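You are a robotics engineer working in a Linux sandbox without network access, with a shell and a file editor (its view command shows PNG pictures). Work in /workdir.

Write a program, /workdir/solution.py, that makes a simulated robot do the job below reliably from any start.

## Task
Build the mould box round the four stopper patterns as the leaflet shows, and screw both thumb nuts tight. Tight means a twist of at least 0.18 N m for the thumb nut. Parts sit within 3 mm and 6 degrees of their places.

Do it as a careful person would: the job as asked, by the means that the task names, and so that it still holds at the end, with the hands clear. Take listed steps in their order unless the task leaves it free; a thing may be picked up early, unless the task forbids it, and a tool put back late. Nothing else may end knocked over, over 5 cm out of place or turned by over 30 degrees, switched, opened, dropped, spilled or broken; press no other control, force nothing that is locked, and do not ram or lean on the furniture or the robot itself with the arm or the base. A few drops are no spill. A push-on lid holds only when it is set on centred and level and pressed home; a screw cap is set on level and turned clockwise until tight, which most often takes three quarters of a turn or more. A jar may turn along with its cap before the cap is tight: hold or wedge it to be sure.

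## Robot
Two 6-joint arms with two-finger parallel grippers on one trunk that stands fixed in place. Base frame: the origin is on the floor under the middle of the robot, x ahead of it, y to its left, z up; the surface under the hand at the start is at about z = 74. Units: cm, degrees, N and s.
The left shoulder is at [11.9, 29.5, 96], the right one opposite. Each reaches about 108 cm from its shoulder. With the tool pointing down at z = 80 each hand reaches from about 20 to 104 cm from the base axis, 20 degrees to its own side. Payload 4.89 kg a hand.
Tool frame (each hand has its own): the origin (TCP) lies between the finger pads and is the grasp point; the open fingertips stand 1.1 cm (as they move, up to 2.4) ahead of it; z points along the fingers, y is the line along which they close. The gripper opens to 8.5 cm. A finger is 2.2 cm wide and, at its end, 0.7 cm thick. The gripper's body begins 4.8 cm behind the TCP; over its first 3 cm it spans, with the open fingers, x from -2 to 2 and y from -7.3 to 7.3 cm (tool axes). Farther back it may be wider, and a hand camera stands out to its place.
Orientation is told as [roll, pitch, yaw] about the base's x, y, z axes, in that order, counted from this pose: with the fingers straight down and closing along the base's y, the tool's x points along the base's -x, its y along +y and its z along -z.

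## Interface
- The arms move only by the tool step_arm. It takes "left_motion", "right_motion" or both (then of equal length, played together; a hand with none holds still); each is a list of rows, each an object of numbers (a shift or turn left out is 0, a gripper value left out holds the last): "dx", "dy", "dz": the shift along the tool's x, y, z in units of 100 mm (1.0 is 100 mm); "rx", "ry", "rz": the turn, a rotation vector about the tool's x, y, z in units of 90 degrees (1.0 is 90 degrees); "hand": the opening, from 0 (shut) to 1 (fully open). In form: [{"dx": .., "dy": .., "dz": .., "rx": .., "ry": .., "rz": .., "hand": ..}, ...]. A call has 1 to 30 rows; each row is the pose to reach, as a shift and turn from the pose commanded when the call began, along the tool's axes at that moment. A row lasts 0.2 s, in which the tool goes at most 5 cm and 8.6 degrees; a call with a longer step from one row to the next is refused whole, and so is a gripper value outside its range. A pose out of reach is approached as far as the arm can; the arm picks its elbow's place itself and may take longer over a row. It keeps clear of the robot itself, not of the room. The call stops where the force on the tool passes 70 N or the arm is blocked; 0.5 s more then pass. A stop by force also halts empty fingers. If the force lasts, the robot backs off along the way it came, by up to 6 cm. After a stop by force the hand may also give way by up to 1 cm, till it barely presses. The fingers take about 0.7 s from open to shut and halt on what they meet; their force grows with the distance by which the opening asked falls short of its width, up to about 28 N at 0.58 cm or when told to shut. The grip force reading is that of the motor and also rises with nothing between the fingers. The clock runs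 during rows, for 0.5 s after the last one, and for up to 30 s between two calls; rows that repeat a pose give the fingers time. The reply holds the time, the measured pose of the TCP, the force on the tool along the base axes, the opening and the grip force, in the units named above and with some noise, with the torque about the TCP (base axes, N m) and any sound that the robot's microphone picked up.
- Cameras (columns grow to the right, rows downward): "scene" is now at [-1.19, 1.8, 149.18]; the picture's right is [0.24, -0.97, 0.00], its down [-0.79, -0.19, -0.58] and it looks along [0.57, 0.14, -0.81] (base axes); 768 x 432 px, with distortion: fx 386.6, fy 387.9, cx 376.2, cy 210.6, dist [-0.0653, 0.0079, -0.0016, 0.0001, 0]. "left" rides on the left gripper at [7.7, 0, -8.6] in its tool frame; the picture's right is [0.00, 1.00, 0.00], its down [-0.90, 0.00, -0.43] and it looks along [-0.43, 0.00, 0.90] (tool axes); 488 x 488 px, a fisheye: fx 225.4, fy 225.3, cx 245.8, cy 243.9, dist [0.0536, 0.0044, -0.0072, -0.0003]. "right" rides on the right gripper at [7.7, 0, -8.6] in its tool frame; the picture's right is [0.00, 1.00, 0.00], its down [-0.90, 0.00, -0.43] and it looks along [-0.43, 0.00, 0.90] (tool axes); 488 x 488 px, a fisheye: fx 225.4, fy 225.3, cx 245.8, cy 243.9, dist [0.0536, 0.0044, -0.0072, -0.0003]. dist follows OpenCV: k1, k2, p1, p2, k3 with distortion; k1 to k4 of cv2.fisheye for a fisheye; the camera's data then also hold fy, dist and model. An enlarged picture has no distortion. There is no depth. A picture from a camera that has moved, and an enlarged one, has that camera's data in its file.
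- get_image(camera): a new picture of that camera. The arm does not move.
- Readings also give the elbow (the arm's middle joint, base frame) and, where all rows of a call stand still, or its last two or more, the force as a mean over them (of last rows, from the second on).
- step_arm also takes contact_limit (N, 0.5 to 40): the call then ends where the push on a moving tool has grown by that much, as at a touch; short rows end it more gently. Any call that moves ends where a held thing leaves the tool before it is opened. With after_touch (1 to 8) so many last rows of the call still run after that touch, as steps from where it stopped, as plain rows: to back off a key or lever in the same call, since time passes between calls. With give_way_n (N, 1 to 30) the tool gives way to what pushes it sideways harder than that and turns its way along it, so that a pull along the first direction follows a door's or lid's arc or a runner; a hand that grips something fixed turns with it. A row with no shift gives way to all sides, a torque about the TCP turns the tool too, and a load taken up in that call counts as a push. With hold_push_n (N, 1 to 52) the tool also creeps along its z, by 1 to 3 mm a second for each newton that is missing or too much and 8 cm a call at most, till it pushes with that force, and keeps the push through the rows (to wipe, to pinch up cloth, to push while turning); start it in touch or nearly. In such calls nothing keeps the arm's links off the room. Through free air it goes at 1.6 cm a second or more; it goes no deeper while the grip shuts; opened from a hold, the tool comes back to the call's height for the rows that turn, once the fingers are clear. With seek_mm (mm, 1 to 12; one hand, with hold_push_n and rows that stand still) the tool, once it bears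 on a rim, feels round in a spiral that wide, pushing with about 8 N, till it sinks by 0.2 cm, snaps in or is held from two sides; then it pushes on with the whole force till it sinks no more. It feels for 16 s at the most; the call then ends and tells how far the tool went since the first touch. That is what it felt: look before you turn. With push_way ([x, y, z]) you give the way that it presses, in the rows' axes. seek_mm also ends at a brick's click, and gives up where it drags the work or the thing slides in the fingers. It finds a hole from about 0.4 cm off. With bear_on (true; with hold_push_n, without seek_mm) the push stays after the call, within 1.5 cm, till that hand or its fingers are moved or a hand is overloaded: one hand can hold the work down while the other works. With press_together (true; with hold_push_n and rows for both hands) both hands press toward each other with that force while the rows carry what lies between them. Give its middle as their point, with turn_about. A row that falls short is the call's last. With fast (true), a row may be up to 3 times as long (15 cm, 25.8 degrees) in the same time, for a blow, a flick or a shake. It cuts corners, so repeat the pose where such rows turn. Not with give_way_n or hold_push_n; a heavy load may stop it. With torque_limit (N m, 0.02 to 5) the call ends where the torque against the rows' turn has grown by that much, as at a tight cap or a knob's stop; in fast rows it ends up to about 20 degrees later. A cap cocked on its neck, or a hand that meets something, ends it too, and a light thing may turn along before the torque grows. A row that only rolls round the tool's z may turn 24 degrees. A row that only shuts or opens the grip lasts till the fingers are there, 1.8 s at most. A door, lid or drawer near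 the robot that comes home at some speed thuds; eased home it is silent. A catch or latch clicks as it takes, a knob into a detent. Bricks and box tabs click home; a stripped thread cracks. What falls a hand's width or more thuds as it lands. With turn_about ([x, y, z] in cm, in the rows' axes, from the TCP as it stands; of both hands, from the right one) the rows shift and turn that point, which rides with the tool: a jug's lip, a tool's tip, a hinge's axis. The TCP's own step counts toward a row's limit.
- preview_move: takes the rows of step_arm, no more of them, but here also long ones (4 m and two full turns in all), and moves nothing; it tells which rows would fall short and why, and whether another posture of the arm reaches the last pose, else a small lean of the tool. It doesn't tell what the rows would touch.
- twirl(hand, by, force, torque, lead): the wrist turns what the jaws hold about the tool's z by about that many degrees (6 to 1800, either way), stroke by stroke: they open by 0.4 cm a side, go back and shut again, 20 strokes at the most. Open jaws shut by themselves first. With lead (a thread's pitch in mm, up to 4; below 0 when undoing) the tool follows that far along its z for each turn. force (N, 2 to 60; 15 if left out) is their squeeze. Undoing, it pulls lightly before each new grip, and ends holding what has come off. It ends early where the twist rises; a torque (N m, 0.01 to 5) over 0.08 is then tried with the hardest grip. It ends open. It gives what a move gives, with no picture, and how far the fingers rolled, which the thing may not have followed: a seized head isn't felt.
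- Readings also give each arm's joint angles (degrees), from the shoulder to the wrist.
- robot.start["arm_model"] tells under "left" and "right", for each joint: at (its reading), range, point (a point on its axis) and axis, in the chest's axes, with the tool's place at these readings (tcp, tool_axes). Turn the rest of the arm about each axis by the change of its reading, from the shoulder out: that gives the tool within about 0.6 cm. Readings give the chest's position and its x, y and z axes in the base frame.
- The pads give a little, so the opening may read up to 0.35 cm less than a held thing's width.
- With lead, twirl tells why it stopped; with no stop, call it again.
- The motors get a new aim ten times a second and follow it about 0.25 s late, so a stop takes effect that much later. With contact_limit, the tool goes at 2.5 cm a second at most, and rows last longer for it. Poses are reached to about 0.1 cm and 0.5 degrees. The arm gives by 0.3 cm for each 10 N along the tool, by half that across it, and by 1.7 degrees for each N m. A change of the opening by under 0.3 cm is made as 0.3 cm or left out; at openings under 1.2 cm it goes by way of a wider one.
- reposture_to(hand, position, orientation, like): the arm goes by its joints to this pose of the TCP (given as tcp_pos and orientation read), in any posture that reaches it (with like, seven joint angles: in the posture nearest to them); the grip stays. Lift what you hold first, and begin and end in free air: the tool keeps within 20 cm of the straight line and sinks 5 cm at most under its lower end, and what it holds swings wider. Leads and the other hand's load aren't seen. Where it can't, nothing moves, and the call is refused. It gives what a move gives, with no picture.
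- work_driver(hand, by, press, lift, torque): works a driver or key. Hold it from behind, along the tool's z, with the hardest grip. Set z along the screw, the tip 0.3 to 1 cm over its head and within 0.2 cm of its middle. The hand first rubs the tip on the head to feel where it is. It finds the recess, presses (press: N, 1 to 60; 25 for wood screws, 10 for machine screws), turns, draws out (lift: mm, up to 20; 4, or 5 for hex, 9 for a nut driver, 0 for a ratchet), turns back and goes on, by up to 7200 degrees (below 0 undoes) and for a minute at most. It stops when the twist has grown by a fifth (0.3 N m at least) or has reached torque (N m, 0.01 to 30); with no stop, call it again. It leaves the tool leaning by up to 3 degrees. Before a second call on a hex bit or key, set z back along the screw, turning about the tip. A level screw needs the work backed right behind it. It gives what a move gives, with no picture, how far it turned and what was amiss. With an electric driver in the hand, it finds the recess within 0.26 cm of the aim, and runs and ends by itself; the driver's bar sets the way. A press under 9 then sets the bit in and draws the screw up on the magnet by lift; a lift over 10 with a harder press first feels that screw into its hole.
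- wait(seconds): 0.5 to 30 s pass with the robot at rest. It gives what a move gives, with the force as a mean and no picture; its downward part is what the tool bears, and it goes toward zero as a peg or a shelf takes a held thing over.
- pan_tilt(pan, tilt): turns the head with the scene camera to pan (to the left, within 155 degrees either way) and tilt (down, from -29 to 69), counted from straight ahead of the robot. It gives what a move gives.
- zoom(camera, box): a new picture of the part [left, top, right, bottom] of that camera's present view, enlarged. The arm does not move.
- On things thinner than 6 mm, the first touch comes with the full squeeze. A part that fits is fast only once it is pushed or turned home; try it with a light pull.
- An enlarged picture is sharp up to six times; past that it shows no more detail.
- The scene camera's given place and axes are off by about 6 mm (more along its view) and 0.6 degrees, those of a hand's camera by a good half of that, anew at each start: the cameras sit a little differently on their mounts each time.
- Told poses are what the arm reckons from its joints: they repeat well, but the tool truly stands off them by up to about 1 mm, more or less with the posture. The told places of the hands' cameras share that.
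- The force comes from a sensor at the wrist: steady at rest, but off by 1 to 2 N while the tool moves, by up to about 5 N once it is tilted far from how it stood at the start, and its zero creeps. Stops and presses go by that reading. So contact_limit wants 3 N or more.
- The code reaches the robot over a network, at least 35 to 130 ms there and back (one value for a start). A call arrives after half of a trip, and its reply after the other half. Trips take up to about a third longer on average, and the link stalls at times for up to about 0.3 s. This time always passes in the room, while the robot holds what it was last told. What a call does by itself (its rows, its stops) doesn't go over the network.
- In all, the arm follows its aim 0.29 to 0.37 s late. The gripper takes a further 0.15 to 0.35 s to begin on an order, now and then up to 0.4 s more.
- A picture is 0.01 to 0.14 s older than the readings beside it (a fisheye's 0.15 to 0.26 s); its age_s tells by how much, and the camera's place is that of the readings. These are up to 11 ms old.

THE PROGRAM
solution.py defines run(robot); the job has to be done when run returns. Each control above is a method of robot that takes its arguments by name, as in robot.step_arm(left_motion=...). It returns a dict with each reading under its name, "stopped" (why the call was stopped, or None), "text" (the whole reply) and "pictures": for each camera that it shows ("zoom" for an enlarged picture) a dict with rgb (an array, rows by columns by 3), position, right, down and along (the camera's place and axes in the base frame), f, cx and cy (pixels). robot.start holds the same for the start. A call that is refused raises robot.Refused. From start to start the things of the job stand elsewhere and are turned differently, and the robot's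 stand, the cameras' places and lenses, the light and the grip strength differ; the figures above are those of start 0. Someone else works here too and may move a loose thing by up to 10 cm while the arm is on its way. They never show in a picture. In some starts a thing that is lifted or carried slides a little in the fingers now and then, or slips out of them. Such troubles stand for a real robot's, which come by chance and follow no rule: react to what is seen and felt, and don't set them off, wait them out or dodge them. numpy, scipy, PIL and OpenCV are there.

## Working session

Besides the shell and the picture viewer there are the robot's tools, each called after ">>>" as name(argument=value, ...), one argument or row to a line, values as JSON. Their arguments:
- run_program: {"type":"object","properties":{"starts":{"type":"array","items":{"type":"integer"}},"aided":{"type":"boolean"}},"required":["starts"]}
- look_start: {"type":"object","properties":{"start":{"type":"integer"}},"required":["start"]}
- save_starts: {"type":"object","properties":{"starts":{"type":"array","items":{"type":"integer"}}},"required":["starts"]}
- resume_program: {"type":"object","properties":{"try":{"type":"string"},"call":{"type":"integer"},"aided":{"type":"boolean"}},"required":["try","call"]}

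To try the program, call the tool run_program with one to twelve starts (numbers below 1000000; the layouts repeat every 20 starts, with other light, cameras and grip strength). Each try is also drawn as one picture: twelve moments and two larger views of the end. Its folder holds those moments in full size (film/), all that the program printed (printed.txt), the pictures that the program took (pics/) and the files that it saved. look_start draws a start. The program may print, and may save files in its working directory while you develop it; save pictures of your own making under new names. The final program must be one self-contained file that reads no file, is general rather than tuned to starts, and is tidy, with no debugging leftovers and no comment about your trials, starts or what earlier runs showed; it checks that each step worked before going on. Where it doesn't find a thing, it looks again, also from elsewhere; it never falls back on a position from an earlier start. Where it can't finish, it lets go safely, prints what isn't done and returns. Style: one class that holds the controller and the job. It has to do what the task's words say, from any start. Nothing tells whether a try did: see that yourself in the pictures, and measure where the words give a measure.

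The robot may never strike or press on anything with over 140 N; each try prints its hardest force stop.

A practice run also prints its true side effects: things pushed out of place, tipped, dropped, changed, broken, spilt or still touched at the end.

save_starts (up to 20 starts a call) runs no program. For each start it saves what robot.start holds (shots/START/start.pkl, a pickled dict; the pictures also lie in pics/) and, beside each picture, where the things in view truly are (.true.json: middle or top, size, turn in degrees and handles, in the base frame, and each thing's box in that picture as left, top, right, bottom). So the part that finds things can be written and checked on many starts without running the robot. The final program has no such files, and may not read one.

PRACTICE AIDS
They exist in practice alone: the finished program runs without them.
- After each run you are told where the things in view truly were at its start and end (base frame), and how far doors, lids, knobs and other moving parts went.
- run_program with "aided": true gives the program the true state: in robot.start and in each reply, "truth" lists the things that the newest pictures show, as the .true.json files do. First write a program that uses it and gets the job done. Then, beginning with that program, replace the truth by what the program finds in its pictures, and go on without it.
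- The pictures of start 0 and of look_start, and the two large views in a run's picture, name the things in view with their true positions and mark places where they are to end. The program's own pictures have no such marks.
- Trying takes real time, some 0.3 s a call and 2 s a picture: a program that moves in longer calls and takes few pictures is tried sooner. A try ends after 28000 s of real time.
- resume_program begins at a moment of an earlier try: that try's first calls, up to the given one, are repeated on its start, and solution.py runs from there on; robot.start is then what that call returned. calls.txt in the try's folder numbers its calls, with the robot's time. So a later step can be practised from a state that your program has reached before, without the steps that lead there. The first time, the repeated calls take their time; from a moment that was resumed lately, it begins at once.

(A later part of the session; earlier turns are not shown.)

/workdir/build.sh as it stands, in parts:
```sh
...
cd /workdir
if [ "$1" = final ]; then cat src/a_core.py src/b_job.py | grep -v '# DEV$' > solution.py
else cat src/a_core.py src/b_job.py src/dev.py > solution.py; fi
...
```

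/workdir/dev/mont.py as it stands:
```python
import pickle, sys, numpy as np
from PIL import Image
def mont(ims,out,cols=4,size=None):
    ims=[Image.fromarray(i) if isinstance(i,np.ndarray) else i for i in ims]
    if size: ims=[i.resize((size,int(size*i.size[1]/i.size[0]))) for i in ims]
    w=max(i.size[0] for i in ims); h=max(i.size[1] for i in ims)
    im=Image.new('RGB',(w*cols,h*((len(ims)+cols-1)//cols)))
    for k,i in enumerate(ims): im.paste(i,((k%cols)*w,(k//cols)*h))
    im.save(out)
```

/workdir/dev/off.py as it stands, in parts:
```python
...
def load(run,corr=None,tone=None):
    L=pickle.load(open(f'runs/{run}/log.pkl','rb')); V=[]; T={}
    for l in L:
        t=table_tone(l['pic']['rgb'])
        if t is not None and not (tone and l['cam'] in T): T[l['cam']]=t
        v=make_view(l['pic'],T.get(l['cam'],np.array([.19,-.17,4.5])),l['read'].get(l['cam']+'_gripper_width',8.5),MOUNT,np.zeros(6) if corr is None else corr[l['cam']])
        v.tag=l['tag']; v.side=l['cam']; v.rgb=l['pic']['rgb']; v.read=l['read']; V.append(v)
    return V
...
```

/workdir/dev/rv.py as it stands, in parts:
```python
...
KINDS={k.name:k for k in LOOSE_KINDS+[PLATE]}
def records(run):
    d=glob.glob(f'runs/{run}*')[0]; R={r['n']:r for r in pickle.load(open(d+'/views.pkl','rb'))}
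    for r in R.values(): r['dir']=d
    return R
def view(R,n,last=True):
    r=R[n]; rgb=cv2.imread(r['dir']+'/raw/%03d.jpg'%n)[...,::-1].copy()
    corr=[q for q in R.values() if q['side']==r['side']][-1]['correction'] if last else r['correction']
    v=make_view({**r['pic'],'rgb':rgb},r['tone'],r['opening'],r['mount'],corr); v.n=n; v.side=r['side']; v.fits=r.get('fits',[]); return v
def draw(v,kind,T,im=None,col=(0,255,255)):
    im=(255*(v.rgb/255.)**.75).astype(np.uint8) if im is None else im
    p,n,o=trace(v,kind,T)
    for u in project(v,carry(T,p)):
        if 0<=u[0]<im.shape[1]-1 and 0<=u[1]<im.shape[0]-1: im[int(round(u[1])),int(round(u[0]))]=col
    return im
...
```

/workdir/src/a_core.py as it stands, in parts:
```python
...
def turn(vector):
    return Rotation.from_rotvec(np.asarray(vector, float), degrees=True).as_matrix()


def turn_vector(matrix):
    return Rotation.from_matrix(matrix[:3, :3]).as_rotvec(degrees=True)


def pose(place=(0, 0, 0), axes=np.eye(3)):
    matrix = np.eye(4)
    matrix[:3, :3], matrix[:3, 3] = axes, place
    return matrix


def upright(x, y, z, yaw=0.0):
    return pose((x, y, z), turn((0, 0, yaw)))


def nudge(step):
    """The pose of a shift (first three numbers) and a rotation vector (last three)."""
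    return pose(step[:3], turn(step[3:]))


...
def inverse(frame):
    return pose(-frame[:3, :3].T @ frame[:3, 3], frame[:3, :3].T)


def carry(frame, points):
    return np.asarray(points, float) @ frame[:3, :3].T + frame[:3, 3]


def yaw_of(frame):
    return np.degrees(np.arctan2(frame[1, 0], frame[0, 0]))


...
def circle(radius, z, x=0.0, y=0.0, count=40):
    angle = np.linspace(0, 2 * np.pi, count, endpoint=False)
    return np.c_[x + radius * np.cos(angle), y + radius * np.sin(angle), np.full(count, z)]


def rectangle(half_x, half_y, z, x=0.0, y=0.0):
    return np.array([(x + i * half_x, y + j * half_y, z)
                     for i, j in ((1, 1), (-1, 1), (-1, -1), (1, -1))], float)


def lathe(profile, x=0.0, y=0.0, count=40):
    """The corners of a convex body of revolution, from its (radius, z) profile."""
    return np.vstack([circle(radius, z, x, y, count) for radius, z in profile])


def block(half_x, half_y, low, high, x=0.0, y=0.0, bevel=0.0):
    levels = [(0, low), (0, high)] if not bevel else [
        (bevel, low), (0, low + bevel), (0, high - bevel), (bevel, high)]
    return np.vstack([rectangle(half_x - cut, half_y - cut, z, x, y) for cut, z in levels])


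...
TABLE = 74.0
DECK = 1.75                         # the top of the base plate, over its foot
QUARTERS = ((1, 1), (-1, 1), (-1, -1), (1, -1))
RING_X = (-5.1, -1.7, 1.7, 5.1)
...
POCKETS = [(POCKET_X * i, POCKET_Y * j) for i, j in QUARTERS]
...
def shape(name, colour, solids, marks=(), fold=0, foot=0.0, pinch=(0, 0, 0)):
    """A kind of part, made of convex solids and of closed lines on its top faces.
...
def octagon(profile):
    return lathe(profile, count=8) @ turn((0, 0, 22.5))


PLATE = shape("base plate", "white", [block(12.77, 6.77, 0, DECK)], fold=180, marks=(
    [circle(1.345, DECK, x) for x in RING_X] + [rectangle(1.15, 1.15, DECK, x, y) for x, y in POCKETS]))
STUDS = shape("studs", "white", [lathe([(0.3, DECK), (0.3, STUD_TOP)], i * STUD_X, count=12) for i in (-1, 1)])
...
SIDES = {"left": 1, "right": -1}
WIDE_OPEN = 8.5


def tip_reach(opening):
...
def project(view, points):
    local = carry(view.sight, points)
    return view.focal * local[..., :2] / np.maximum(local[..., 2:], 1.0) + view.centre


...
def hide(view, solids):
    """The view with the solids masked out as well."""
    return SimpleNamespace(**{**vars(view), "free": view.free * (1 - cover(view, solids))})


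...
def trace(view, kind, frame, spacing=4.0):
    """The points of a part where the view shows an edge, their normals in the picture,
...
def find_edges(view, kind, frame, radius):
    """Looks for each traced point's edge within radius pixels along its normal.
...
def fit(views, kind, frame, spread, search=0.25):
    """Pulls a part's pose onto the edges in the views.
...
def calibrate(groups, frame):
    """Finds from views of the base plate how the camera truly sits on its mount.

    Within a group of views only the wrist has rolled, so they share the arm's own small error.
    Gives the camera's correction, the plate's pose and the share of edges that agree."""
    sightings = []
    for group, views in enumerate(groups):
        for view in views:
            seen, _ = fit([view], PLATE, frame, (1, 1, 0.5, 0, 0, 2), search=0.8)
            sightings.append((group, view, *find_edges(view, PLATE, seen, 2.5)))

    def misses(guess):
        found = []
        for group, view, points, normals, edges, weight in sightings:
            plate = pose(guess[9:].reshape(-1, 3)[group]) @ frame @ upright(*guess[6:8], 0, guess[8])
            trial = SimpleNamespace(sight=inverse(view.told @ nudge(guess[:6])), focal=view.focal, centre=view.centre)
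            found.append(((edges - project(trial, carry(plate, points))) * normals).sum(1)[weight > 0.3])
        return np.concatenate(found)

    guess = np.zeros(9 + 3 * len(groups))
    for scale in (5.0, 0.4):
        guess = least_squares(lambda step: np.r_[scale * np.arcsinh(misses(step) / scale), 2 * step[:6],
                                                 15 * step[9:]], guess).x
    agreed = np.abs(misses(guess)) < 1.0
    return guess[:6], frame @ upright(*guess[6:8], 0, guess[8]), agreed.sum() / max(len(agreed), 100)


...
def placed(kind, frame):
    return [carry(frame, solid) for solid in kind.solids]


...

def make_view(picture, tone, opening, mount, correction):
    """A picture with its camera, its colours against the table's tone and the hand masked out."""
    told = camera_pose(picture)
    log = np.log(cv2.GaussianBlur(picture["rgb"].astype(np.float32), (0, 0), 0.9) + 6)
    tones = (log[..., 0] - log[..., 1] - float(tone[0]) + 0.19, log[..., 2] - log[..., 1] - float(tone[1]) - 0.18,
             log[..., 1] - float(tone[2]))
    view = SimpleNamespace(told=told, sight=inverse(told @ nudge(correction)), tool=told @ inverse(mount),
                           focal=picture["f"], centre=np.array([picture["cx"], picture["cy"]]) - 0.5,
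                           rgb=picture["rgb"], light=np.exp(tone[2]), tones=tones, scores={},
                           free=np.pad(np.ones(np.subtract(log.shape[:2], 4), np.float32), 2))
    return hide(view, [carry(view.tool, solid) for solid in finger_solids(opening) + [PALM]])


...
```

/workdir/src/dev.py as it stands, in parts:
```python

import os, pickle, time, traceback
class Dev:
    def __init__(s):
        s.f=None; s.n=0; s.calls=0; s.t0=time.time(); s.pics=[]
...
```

View /workdir/view/a.png

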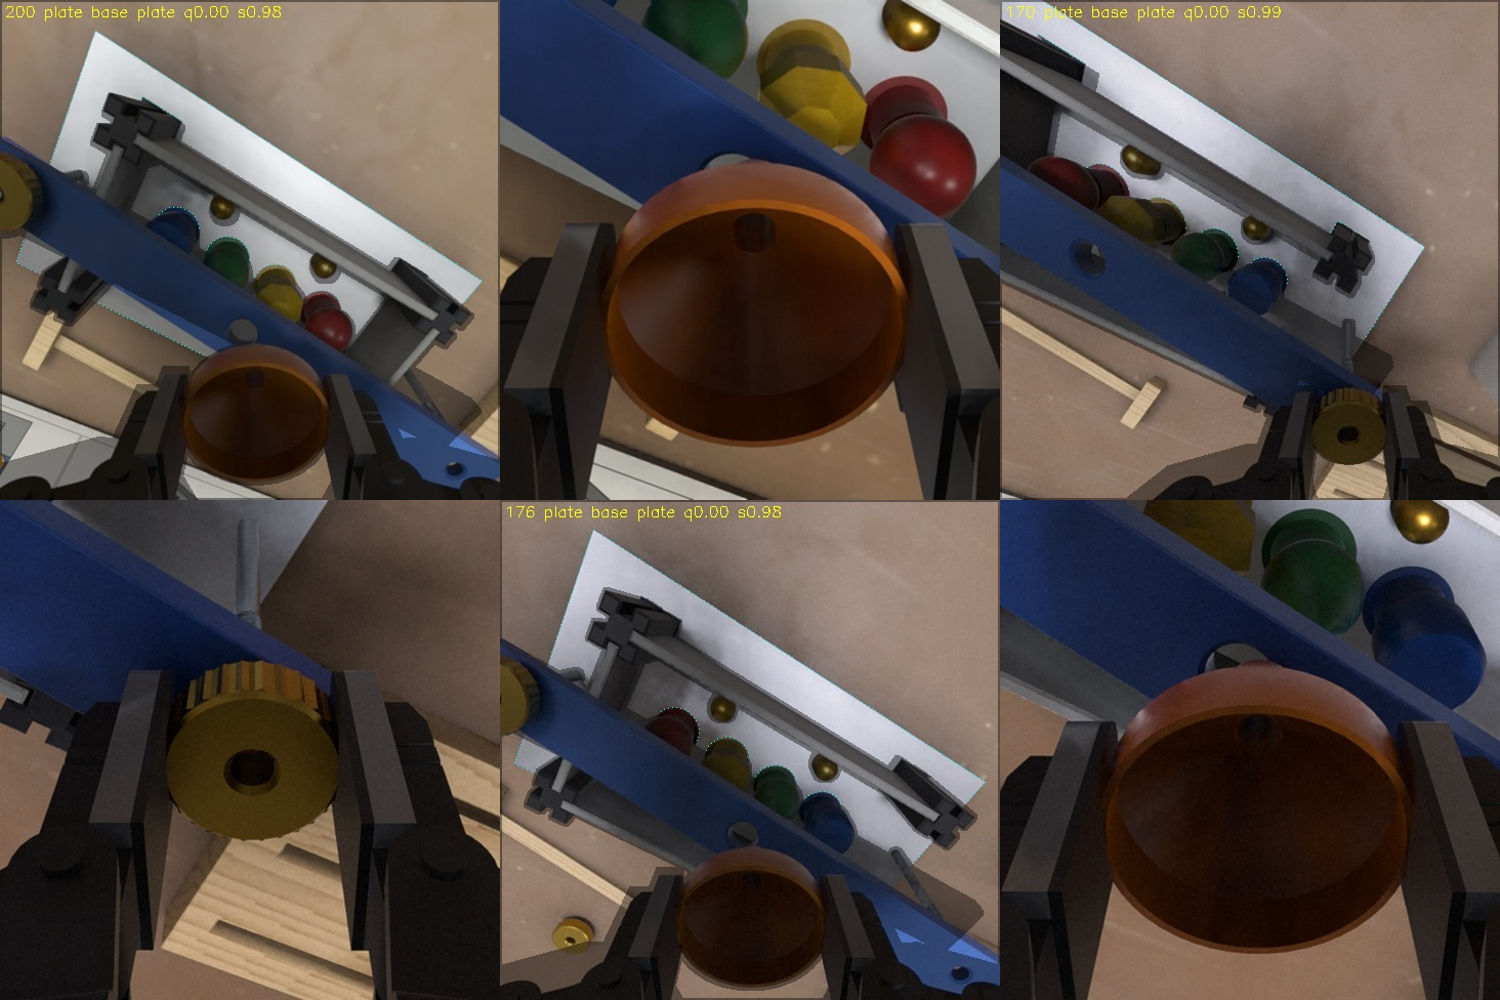

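```bash
cd /workdir
cat > dev/dims2.py <<'EOF'
from rv import *
from scipy.spatial import cKDTree
from PIL import Image
RUNS=['011_start3','011_start7','011_start8','011_start11']
RS={r:records(r) for r in RUNS}
def gather(name,tags=('part','first'),z=None,runs=RUNS,minsup=0):
    out=[]
    for run in runs:
        R=RS[run]
        for r in R.values():
            f=r.get('fits',[])
            if not f or f[0]['kind']!=name: continue
            tag=f[0]['tag']
            if tag=='held' and R[r['n']-1].get('fits',[{}])[0].get('tag')=='part': tag='first'
            if tag in tags:
                v=view(R,r['n']); T=f[0]['after'].copy()
                v.free=np.unpackbits(f[0]['free'])[:488*488].reshape(488,488).astype(np.float32)
                if z is not None:
                    m=carry(T,(0,0,1)); T=upright(*T[:2,3],z,yaw_of(T))
                v.tag=tag; out.append([v,T])
    return out
def fitdims(data,make,g0,free=(0,1),radii=(.2,.12,.07,.04,0,0),prior=.3,pw=None):
    g=np.array(g0,float); F=len(free)
    for rad in radii:
        kind=make(g); A=[];b=[];w=[]
        ks=[make(g+.02*np.eye(len(g))[k]) for k in range(len(g))]
        for i,(v,T) in enumerate(data):
            d=carry(v.sight,T[:3,3])[2]; r=max(2.5,rad*v.focal/d)
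            p,n,e,ww=find_edges(v,kind,T,r)
            if len(p)<5: continue
            base=project(v,carry(T,p)); J=np.zeros((len(p),len(g)+F*len(data)))
            for k,k2 in enumerate(ks):
                p2,n2,o2=trace(v,k2,T,spacing=.5); u2=project(v,carry(T,p2))
                dd,j=cKDTree(np.c_[u2,n2*6]).query(np.c_[base,n*6]); J[:,k]=((u2[j]-base)*n).sum(1)/.02*(dd<4)
            for m,k in enumerate(free):
                J[:,len(g)+F*i+m]=((project(v,carry(T@nudge(.01*np.eye(6)[k]),p))-base)*n).sum(1)/.01
            sc=1/max(1,r/3)
            A.append(J*sc); b.append(((e-base)*n).sum(1)*sc); w.append(ww)
        A=np.vstack(A); b=np.concatenate(b); w=np.concatenate(w); x=np.zeros(A.shape[1])
        P=np.r_[np.full(len(g),1/np.array(prior)**2)*4,np.tile([.3 if pw is None else pw[m] for m in range(F)],len(data))]; x0=np.r_[np.array(g0)-g,np.zeros(F*len(data))]
        for _ in range(8):
            W=w/(1+((A@x-b)/.7)**2); x=np.linalg.solve(A.T@(A*W[:,None])+np.diag(P),A.T@(W*b)+P*x0)
        g=g+x[:len(g)]
        for i,dt in enumerate(data):
            s=np.zeros(6); s[list(free)]=x[len(g)+F*i:][:F]; dt[1]=dt[1]@nudge(s)
    print(make(g).name,len(data),'views; inliers %.2f'%(np.abs(A@x-b)[w>0]<1).mean(),np.round(g,3).tolist())
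    return make(g)
def show(pairs,size=400,cols=4):
    mont([Image.fromarray(draw(v,k,T)) for k,(v,T) in pairs],'view/a.png',cols=cols,size=size)
EOF
cat > dev/t10.py <<'EOF'
from dims2 import *
np.set_printoptions(precision=3)
out=[]
D=gather('base plate',('plate',),runs=RUNS[:2])[::3]
for d in D: d[1]=fit([d[0]],shape('p','white',[block(12.72,6.73,DECK-.01,DECK)],marks=PLATE.marks),d[1],(.3,.3,.1,0,0,1),search=.5)[0]
mk=lambda g:shape('plate','white',[block(g[0],g[1],DECK-.01,DECK)],marks=[circle(g[2],DECK,x) for x in RING_X]+[rectangle(g[3],g[3],DECK,x,y) for x,y in POCKETS])
k=fitdims(D,mk,[12.72,6.73,1.345,1.15],free=(0,1,2,5),radii=(.1,.05,0,0),pw=(.3,.3,100,.3)); print(np.array([d[1][2,3] for d in D]).mean())
sh=lambda g:lathe([(g[0],0),(g[1],1.9)])
D=gather('faceted pattern',z=74)
mk=lambda g:shape('fac','yellow',[sh(g),octagon([(g[2],1.9),(g[3],g[4]),(g[3],g[5]),(g[6],g[7])])],marks=[octagon([(g[6],g[7])])])
k=fitdims(D,mk,[1.0,1.08,.95,1.42,2.6,3.7,.68,4.45],free=(0,1,5),radii=(.3,.2,.12,.07,.04,0,0)); out+=[(k,d) for d in D[:2]]
D=gather('drum pattern',z=74)
mk=lambda g:shape('drum','blue',[sh(g),lathe([(1.04,1.9),(g[2],g[3]),(g[2],g[4]),(g[5],g[6])])])
k=fitdims(D,mk,[1.0,1.08,1.34,2.1,3.65,1.15,3.95]); out+=[(k,d) for d in D[-1:]]
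D=gather('ball pattern',z=74)
mk=lambda g:shape('ball','red',[sh(g),lathe([(g[2] * np.sin(a), g[3] + g[2] * np.cos(a)) for a in np.linspace(0.05, 2.6, 16)])])
k=fitdims(D,mk,[1.0,1.08,1.36,3.1]); out+=[(k,d) for d in D[-1:]]
D=gather('pointed pattern',z=74)
mk=lambda g:shape('poi','green',[sh(g),lathe([(g[2], 1.9), (g[3], 2.2), (g[4], 2.6), (g[5], 3.2), (g[6], 4.1), (g[7], g[8])])])
k=fitdims(D,mk,[1.0,1.08,.9,1.22,1.32,1.2,.8,.2,5.0]); out+=[(k,d) for d in D[-1:]]
D=gather('locating dome',z=74)
mk=lambda g:shape('dome','yellow',[lathe([(g[0],0)]+[(g[0]*np.cos(a),g[1]+g[2]*np.sin(a)) for a in np.linspace(0,1.5,7)])])
k=fitdims(D,mk,[.7,1.15,.68]); out+=[(k,d) for d in D[-1:]]
D=gather('thumb nut',z=74)
mk=lambda g:shape('nut','yellow',[lathe([(.75,0),(.75,.45)]),lathe([(g[0],g[1]),(g[0],g[2]-.06),(g[0]-.06,g[2])])],marks=[circle(g[3],g[2])])
k=fitdims(D,mk,[1.36,.47,1.5,.43]); out+=[(k,d) for d in D[-1:]]
D=gather('funnel',z=74)
mk=lambda g:shape('fun','orange',[lathe([(.55,0),(.55,1.3)]),lathe([(.7,1.3),(g[0],g[1]),(g[0],g[2])])],marks=[circle(g[3],g[2])])
k=fitdims(D,mk,[2.2,3.3,4.2,2.05]); out+=[(k,d) for d in D[-1:]]
show(out)
EOF
python dev/t10.py
```

```text
plate 25 views; inliers 0.99 [12.779, 6.774, 1.326, 1.151]
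73.99465684996255
fac 8 views; inliers 0.82 [1.061, 1.053, 0.95, 1.435, 2.521, 3.571, 0.704, 4.425]
drum 9 views; inliers 0.91 [1.06, 1.06, 1.35, 1.983, 3.489, 1.154, 3.888]
ball 8 views; inliers 0.92 [1.059, 1.056, 1.374, 3.025]
poi 8 views; inliers 0.77 [1.026, 0.983, 0.9, 1.246, 1.317, 1.201, 0.756, 0.154, 5.031]
dome 32 views; inliers 0.85 [0.676, 1.185, 0.557]
nut 16 views; inliers 0.83 [1.408, 0.271, 1.285, 0.442]
fun 8 views; inliers 0.97 [2.203, 3.152, 4.166, 2.074]
```

View /workdir/view/a.png

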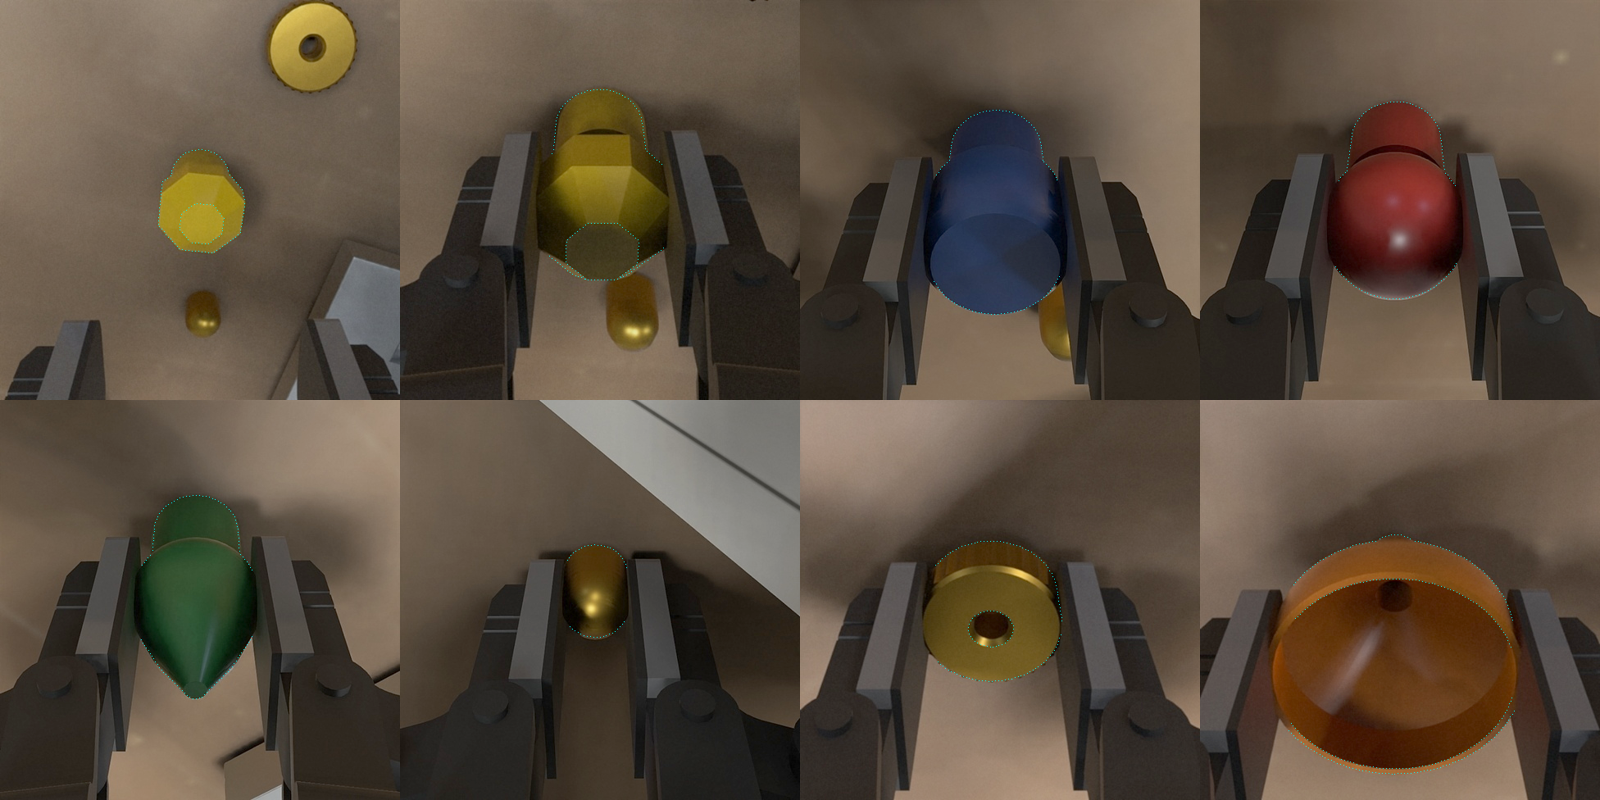

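```bash
cd /workdir && cat > dev/t11.py <<'EOF'
from dims2 import *
np.set_printoptions(precision=3)
out=[]
D=gather('pointed pattern',z=74)
Z=[1.9,2.15,2.45,2.8,3.2,3.7,4.3]
mk=lambda g:shape('poi','green',[lathe([(1.055,0),(1.055,1.9)]),lathe(list(zip(g[:7],Z))+[(g[7],g[8])])])
k=fitdims(D,mk,[1.0,1.22,1.31,1.3,1.2,.97,.62,.17,5.0],prior=.06); out+=[(k,d) for d in D[-1:]]
D=gather('corner post',z=74)[::2]
def post(g):
    a,s,f,h,b,c=g; m=(a+s)/2; r=(a-s)/2
    def leg(i,j): return np.array([(i*x,j*y,z) for z,lo,hi in ((0,s,a-b),(b,s,a),(h-c,s,a),(h,s+c,a)) for x in (lo,hi) for y in (lo,hi)])
    return shape('post','black',[block(f,f,0,h)]+[leg(i,j) for i,j in QUARTERS])
k=fitdims(D,post,[.99,.24,.49,7.0,.08,.1],free=(0,1,5),radii=(.1,.06,.04,0,0)); out+=[(k,d) for d in D[-3:]]
D=gather('long wall',('part',),z=74.5)
mk=lambda g:shape('lw','white',[block(g[0],g[1],0,g[2])],marks=[rectangle(g[0],g[1],g[2])])
k=fitdims(D,mk,[7.93,.2,6],free=(0,1,3,5),radii=(.15,.1,.05,0,0),prior=[.3,.3,.01]); out+=[(k,d) for d in D[-1:]]
D=gather('short wall',('part',),z=74.5); D=[d for d in D if d[0].fits[0]['after'][2,3]<75][:6]
k=fitdims(D,mk,[3.65,.2,6],free=(0,1,3,5),radii=(.15,.1,.05,0,0),prior=[.3,.3,.01]); out+=[(k,d) for d in D[-1:]]
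D=gather('clamp bar',z=75.1)
mk=lambda g:shape('bar','blue',[block(g[0],g[1],0,g[2])],marks=[circle(g[3],g[2],i*g[5]) for i in(-1,1)]+[circle(g[4],g[2])])
k=fitdims(D,mk,[12.8,1.4,.9,.5,.65,11.2],free=(0,1,5),radii=(.2,.15,.1,.05,0,0)); out+=[(k,d) for d in D[-2:]]
show(out)
EOF
python dev/t11.py
```

```text
poi 8 views; inliers 0.83 [1.0, 1.25, 1.301, 1.287, 1.168, 0.965, 0.599, 0.164, 4.992]
post 16 views; inliers 0.96 [0.998, 0.248, 0.55, 6.715, -0.008, -0.009]
lw 11 views; inliers 0.95 [7.88, 0.207, 6.0]
lw 6 views; inliers 0.93 [3.609, 0.209, 6.0]
bar 8 views; inliers 0.93 [12.868, 1.416, 0.954, 0.488, 0.692, 11.288]
```

View /workdir/view/a.png

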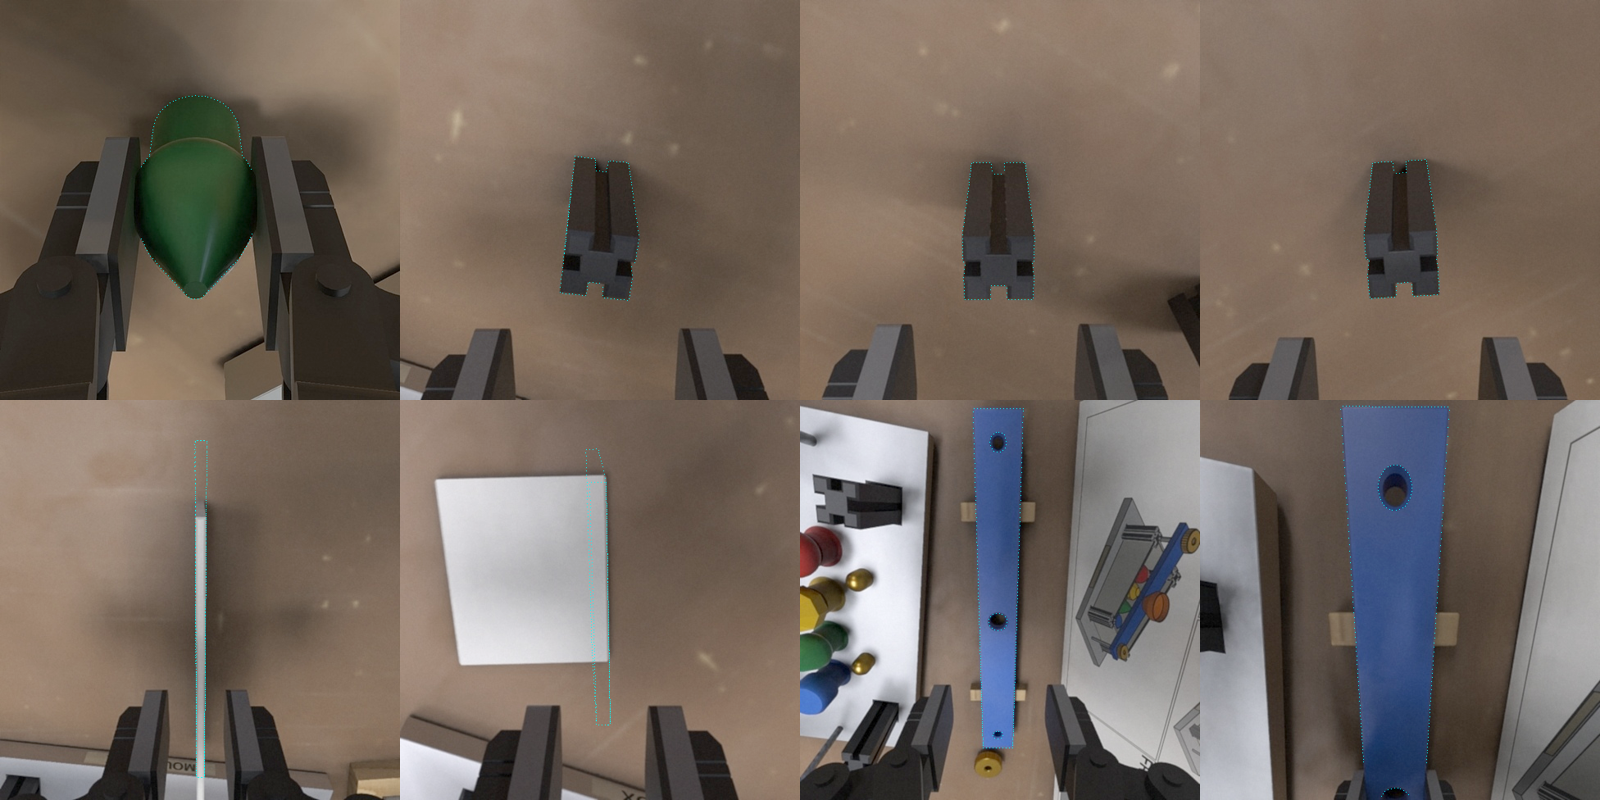

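```bash
cd /workdir && cat > dev/t12.py <<'EOF'
from dims2 import *
ims=[]
def crop(v,P,h):
    u=project(v,P).astype(int); a=np.pad(v.rgb,((h,h),(h,h),(0,0)))[u[1]:u[1]+2*h,u[0]:u[0]+2*h].astype(float)
    a=255*np.clip(a/np.percentile(a,60)/1.6,0,1)**.8
    return Image.fromarray(cv2.resize(a.astype(np.uint8),(500,500),interpolation=cv2.INTER_CUBIC))
for v,T in gather('corner post',('held',))[3::12][:3]: ims.append(crop(v,carry(T,(0,0,6.8)),110))
for v,T in gather('corner post',('seated',))[1::5][:2]: ims.append(crop(v,carry(T,(0,0,6.5)),70))
R=RS['011_start7']; v=view(R,170); ims.append(Image.fromarray(cv2.resize((255*np.clip(v.rgb[200:320,290:410]/110.,0,1)**.8).astype(np.uint8),(500,500),interpolation=cv2.INTER_CUBIC)))
mont(ims,'view/a.png',cols=3,size=450)
EOF
python dev/t12.py
```

```text
(no output)
```

View /workdir/view/a.png

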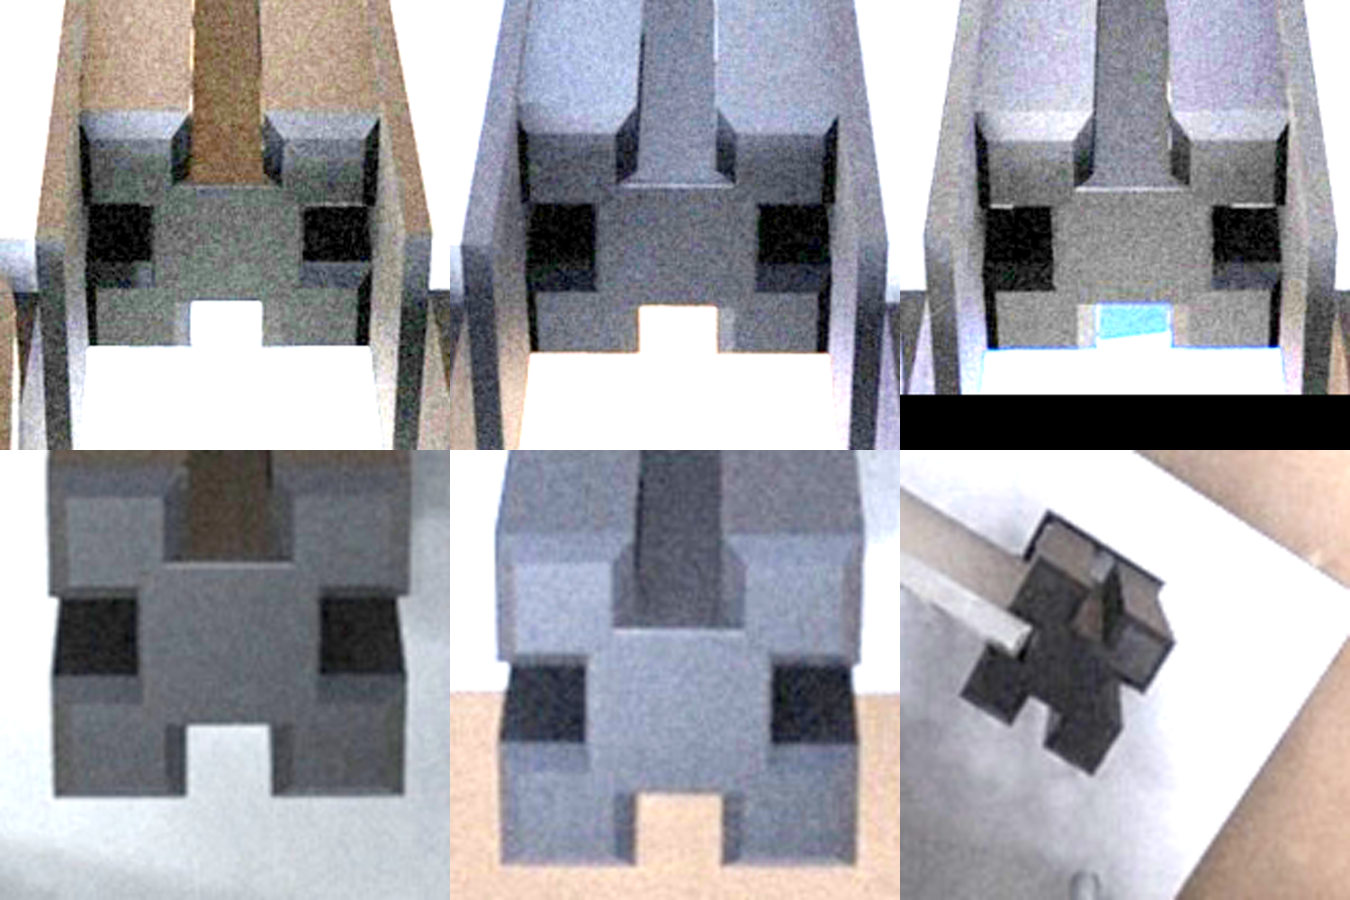

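```bash
cd /workdir && python - <<'EOF'
s=open('src/a_core.py').read()
s=s.replace("DECK = 1.75                         #","DECK = 1.8                          #")
s=s.replace('[block(12.77, 6.77, 0, DECK)]','[block(12.785, 6.78, DECK - 0.01, DECK)]').replace("circle(1.345, DECK, x)","circle(1.33, DECK, x)")
s=s.replace("    agreed = np.abs(misses(guess)) < 1.0\n","    agreed = np.abs(misses(guess)) < 1.0\n    calibrate.guess = guess  # DEV\n")
s=s.replace("def make_view(picture, tone, opening, mount, correction):","def make_view(picture, tone, opening, correction):").replace("tool=told @ inverse(mount)","tool=told @ inverse(MOUNT)")
s=s.replace('''WIDE_OPEN = 8.5
''','''WIDE_OPEN = 8.5
MOUNT = pose((7.68, 0, -8.555), turn((0, -25.54, 0)) @ turn((0, 0, 90)))     # a hand's camera, as told
''')
open('src/a_core.py','w').write(s)
s=open('dev/rv.py').read()
s=s.replace("r['opening'],r['mount'],corr)","r['opening'],corr)")
s=s.replace("    r=R[n]; rgb","    r=R[n]; rgb").replace("    v=make_view","    corr=RECAL.get((r['dir'],r['side']),corr)\n    v=make_view")
s=s.replace("def records","import os\nRECAL=pickle.load(open('dev/recal.pkl','rb')) if os.path.exists('dev/recal.pkl') else {}\ndef records")
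open('dev/rv.py','w').write(s)
EOF
cat > dev/recal.py <<'EOF'
from rv import *
np.set_printoptions(precision=3)
print(turn_vector(MOUNT))
out=dict(RECAL)
for run in sys.argv[1:]:
    R=records(run); pl=[f['after'] for r in R.values() for f in r.get('fits',[]) if f['tag']=='plate'][0]; pl=upright(*pl[:2,3],74,yaw_of(pl))
    for n0 in (25,33):
        V=[hide(view(R,n,False) if (R[n]['dir'],R[n]['side']) not in RECAL else view(R,n),placed(STUDS,pl)) for n in range(n0,n0+8)]
        c,p,s=calibrate([V[:1],V[1:4],V[4:7],V[7:]],pl); g=calibrate.guess
        print(run,R[n0]['side'],c,'%.2f'%s,g[9:].reshape(-1,3)[:,2]); out[(R[n0]['dir'],R[n0]['side'])]=c
pickle.dump(out,open('dev/recal.pkl','wb'))
EOF
python dev/recal.py 011_start3 011_start7 011_start8 011_start11
```

```text
[-20.029 -20.029  88.372]
011_start3 right [-0.059 -0.049 -0.128  0.111  0.014  0.042] 0.99 [-0.001 -0.002  0.004 -0.015]
011_start3 left [-0.205  0.197 -0.424  0.062  0.334  0.332] 1.00 [ 0.007 -0.005  0.002  0.   ]
011_start7 right [-0.008 -0.032  0.222  0.228 -0.231 -0.11 ] 0.99 [-0.031  0.009  0.004  0.016]
011_start7 left [ 0.073  0.118  0.361 -0.112  0.195  0.099] 1.00 [-0.02   0.006  0.02   0.013]
011_start8 right [-0.336 -0.065  0.022 -0.269 -0.009  0.052] 0.99 [ 0.002 -0.009 -0.003  0.005]
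011_start8 left [-0.136  0.218 -0.044 -0.252  0.021 -0.035] 0.99 [-0.017 -0.017  0.001  0.03 ]
011_start11 right [ 0.036 -0.08   0.125  0.042  0.137 -0.019] 1.00 [ 0.027 -0.011  0.014 -0.028]
011_start11 left [-0.005 -0.271  0.245  0.25  -0.063  0.095] 1.00 [-0.009  0.002 -0.01   0.014]
```

```bash
cd /workdir && cat > dev/t13.py <<'EOF'
from dims2 import *
np.set_printoptions(precision=3)
out=[]
sh=lathe([(1.055,0),(1.055,1.9)])
D=gather('faceted pattern',z=74)
mk=lambda g:shape('fac','yellow',[lathe([(g[0],0),(g[0],1.9)]),octagon([(1.0,1.9),(g[1],g[2]),(g[1],g[3]),(g[4],g[5])])],marks=[octagon([(g[4],g[5])])])
k=fitdims(D,mk,[1.055,1.42,2.5,3.6,.7,4.45],free=(0,1,5),radii=(.2,.12,.07,.04,0,0))
D=gather('drum pattern',z=74)
mk=lambda g:shape('drum','blue',[lathe([(g[0],0),(g[0],1.9)]),lathe([(1.04,1.85),(g[1],g[2]),(g[1],g[3]),(g[4],g[5])])])
k=fitdims(D,mk,[1.055,1.35,2.0,3.6,1.15,3.95])
D=gather('ball pattern',z=74)
mk=lambda g:shape('ball','red',[lathe([(g[0],0),(g[0],1.9)]),lathe([(g[1] * np.sin(a), g[2] + g[1] * np.cos(a)) for a in np.linspace(0.05, 2.6, 16)])])
k=fitdims(D,mk,[1.055,1.36,3.1])
D=gather('pointed pattern',z=74)
Z=[2.15,2.6,3.2,3.8]
mk=lambda g:shape('poi','green',[lathe([(g[6],0),(g[6],1.9)]),lathe([(1,1.9)]+list(zip(g[:4],Z))+[(g[4],g[5])])])
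k=fitdims(D,mk,[1.22,1.31,1.2,.92,.17,5.0,1.05],prior=.1)
D=gather('locating dome',z=74)
mk=lambda g:shape('dome','yellow',[lathe([(g[0],0)]+[(g[0]*np.cos(a),g[1]+g[2]*np.sin(a)) for a in np.linspace(0,1.5,7)])])
k=fitdims(D,mk,[.7,1.15,.68])
D=gather('thumb nut',z=74)
mk=lambda g:shape('nut','yellow',[lathe([(.75,0),(.75,.3)]),lathe([(g[0],g[1]),(g[0],g[2]-.07),(g[0]-.07,g[2])])],marks=[circle(g[3],g[2])])
k=fitdims(D,mk,[1.4,.3,1.3,.43])
D=gather('funnel',z=74)
mk=lambda g:shape('fun','orange',[lathe([(g[4],0),(g[4],1.3)]),lathe([(.7,1.3),(g[0],g[1]),(g[0],g[2])])],marks=[circle(g[3],g[2])])
k=fitdims(D,mk,[2.2,3.2,4.2,2.07,.55])
D=gather('corner post',z=74)[::2]
def post(g):
    a,s,f,h,c,d=g
    def leg(i,j): return np.array([(i*x,j*y,z) for z,lo,hi in ((0,s,a),(h-d,s,a),(h,s+c,a-c)) for x in (lo,hi) for y in (lo,hi)])
    return shape('post','black',[block(f,f,0,h)]+[leg(i,j) for i,j in QUARTERS],marks=[])
k=fitdims(D,post,[1,.25,.5,6.95,.13,.15],free=(0,1,5),radii=(.1,.06,.04,0,0),prior=[.3,.3,.3,.3,.01,.3]); out+=[(k,d) for d in D[-4:]]
def good(D): return [d for d in D if abs(d[0].fits[0]['after'][2,3]-74.5)<.05]
D=good(gather('long wall',('part',),z=74.5))
mk=lambda g:shape('lw','white',[block(g[0],g[1],0,g[2])],marks=[rectangle(g[0],g[1],g[2])])
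k=fitdims(D,mk,[7.9,.2,6],free=(0,1,3,5),radii=(.15,.1,.05,0,0),prior=[.3,.3,.01]); out+=[(k,d) for d in D[-1:]]
D=good(gather('short wall',('part',),z=74.5))
k=fitdims(D,mk,[3.6,.2,6],free=(0,1,3,5),radii=(.15,.1,.05,0,0),prior=[.3,.3,.01]); out+=[(k,d) for d in D[-1:]]
D=gather('clamp bar',z=75.1)
mk=lambda g:shape('bar','blue',[block(g[0],g[1],0,g[2])],marks=[circle(g[3],g[2],i*g[5]) for i in(-1,1)]+[circle(g[4],g[2])])
k=fitdims(D,mk,[12.8,1.4,1,.5,.68,11.2],free=(0,1,5),radii=(.2,.15,.1,.05,0,0)); out+=[(k,d) for d in D[-2:]]
# studs from the calibration views
D=[]
for run in RUNS:
    R=RS[run]; pl=[f['after'] for r in R.values() for f in r.get('fits',[]) if f['tag']=='plate'][0]
    for n in (25,26,27,28,29,30,31,37,38,39):
        v=view(R,n); D.append([v,fit([v],PLATE,pl,(.3,.3,.1,0,0,1),search=.4)[0]])
mk=lambda g:shape('studs','none',[lathe([(g[0],DECK),(g[0],g[1]-.08),(g[0]-.08,g[1])],i*g[2],count=16) for i in(-1,1)])
for v,T in D: v.scores['none']=np.zeros((488,488),np.float32)
k=fitdims(D,mk,[.3,9.75,11.2],free=(0,),radii=(.15,.1,.05,0,0),pw=[1e6])
show(out)
EOF
python dev/t13.py
```

```text
fac 8 views; inliers 0.82 [1.064, 1.439, 2.536, 3.59, 0.708, 4.455]
drum 9 views; inliers 0.91 [1.066, 1.354, 1.982, 3.501, 1.16, 3.912]
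ball 8 views; inliers 0.91 [1.063, 1.38, 3.046]
poi 8 views; inliers 0.77 [1.233, 1.32, 1.205, 0.951, 0.176, 5.045, 1.027]
dome 32 views; inliers 0.85 [0.678, 1.191, 0.578]
nut 16 views; inliers 0.84 [1.409, 0.389, 1.39, 0.441]
fun 8 views; inliers 0.97 [2.202, 3.23, 4.243, 2.073, 0.506]
post 16 views; inliers 0.96 [1.003, 0.247, 0.531, 6.802, 0.131, 0.05]
lw 6 views; inliers 0.94 [7.92, 0.209, 6.0]
lw 8 views; inliers 0.95 [3.623, 0.21, 5.999]
bar 8 views; inliers 0.93 [12.856, 1.413, 1.05, 0.485, 0.707, 11.28]
studs 40 views; inliers 0.88 [0.276, 9.643, 11.203]
```

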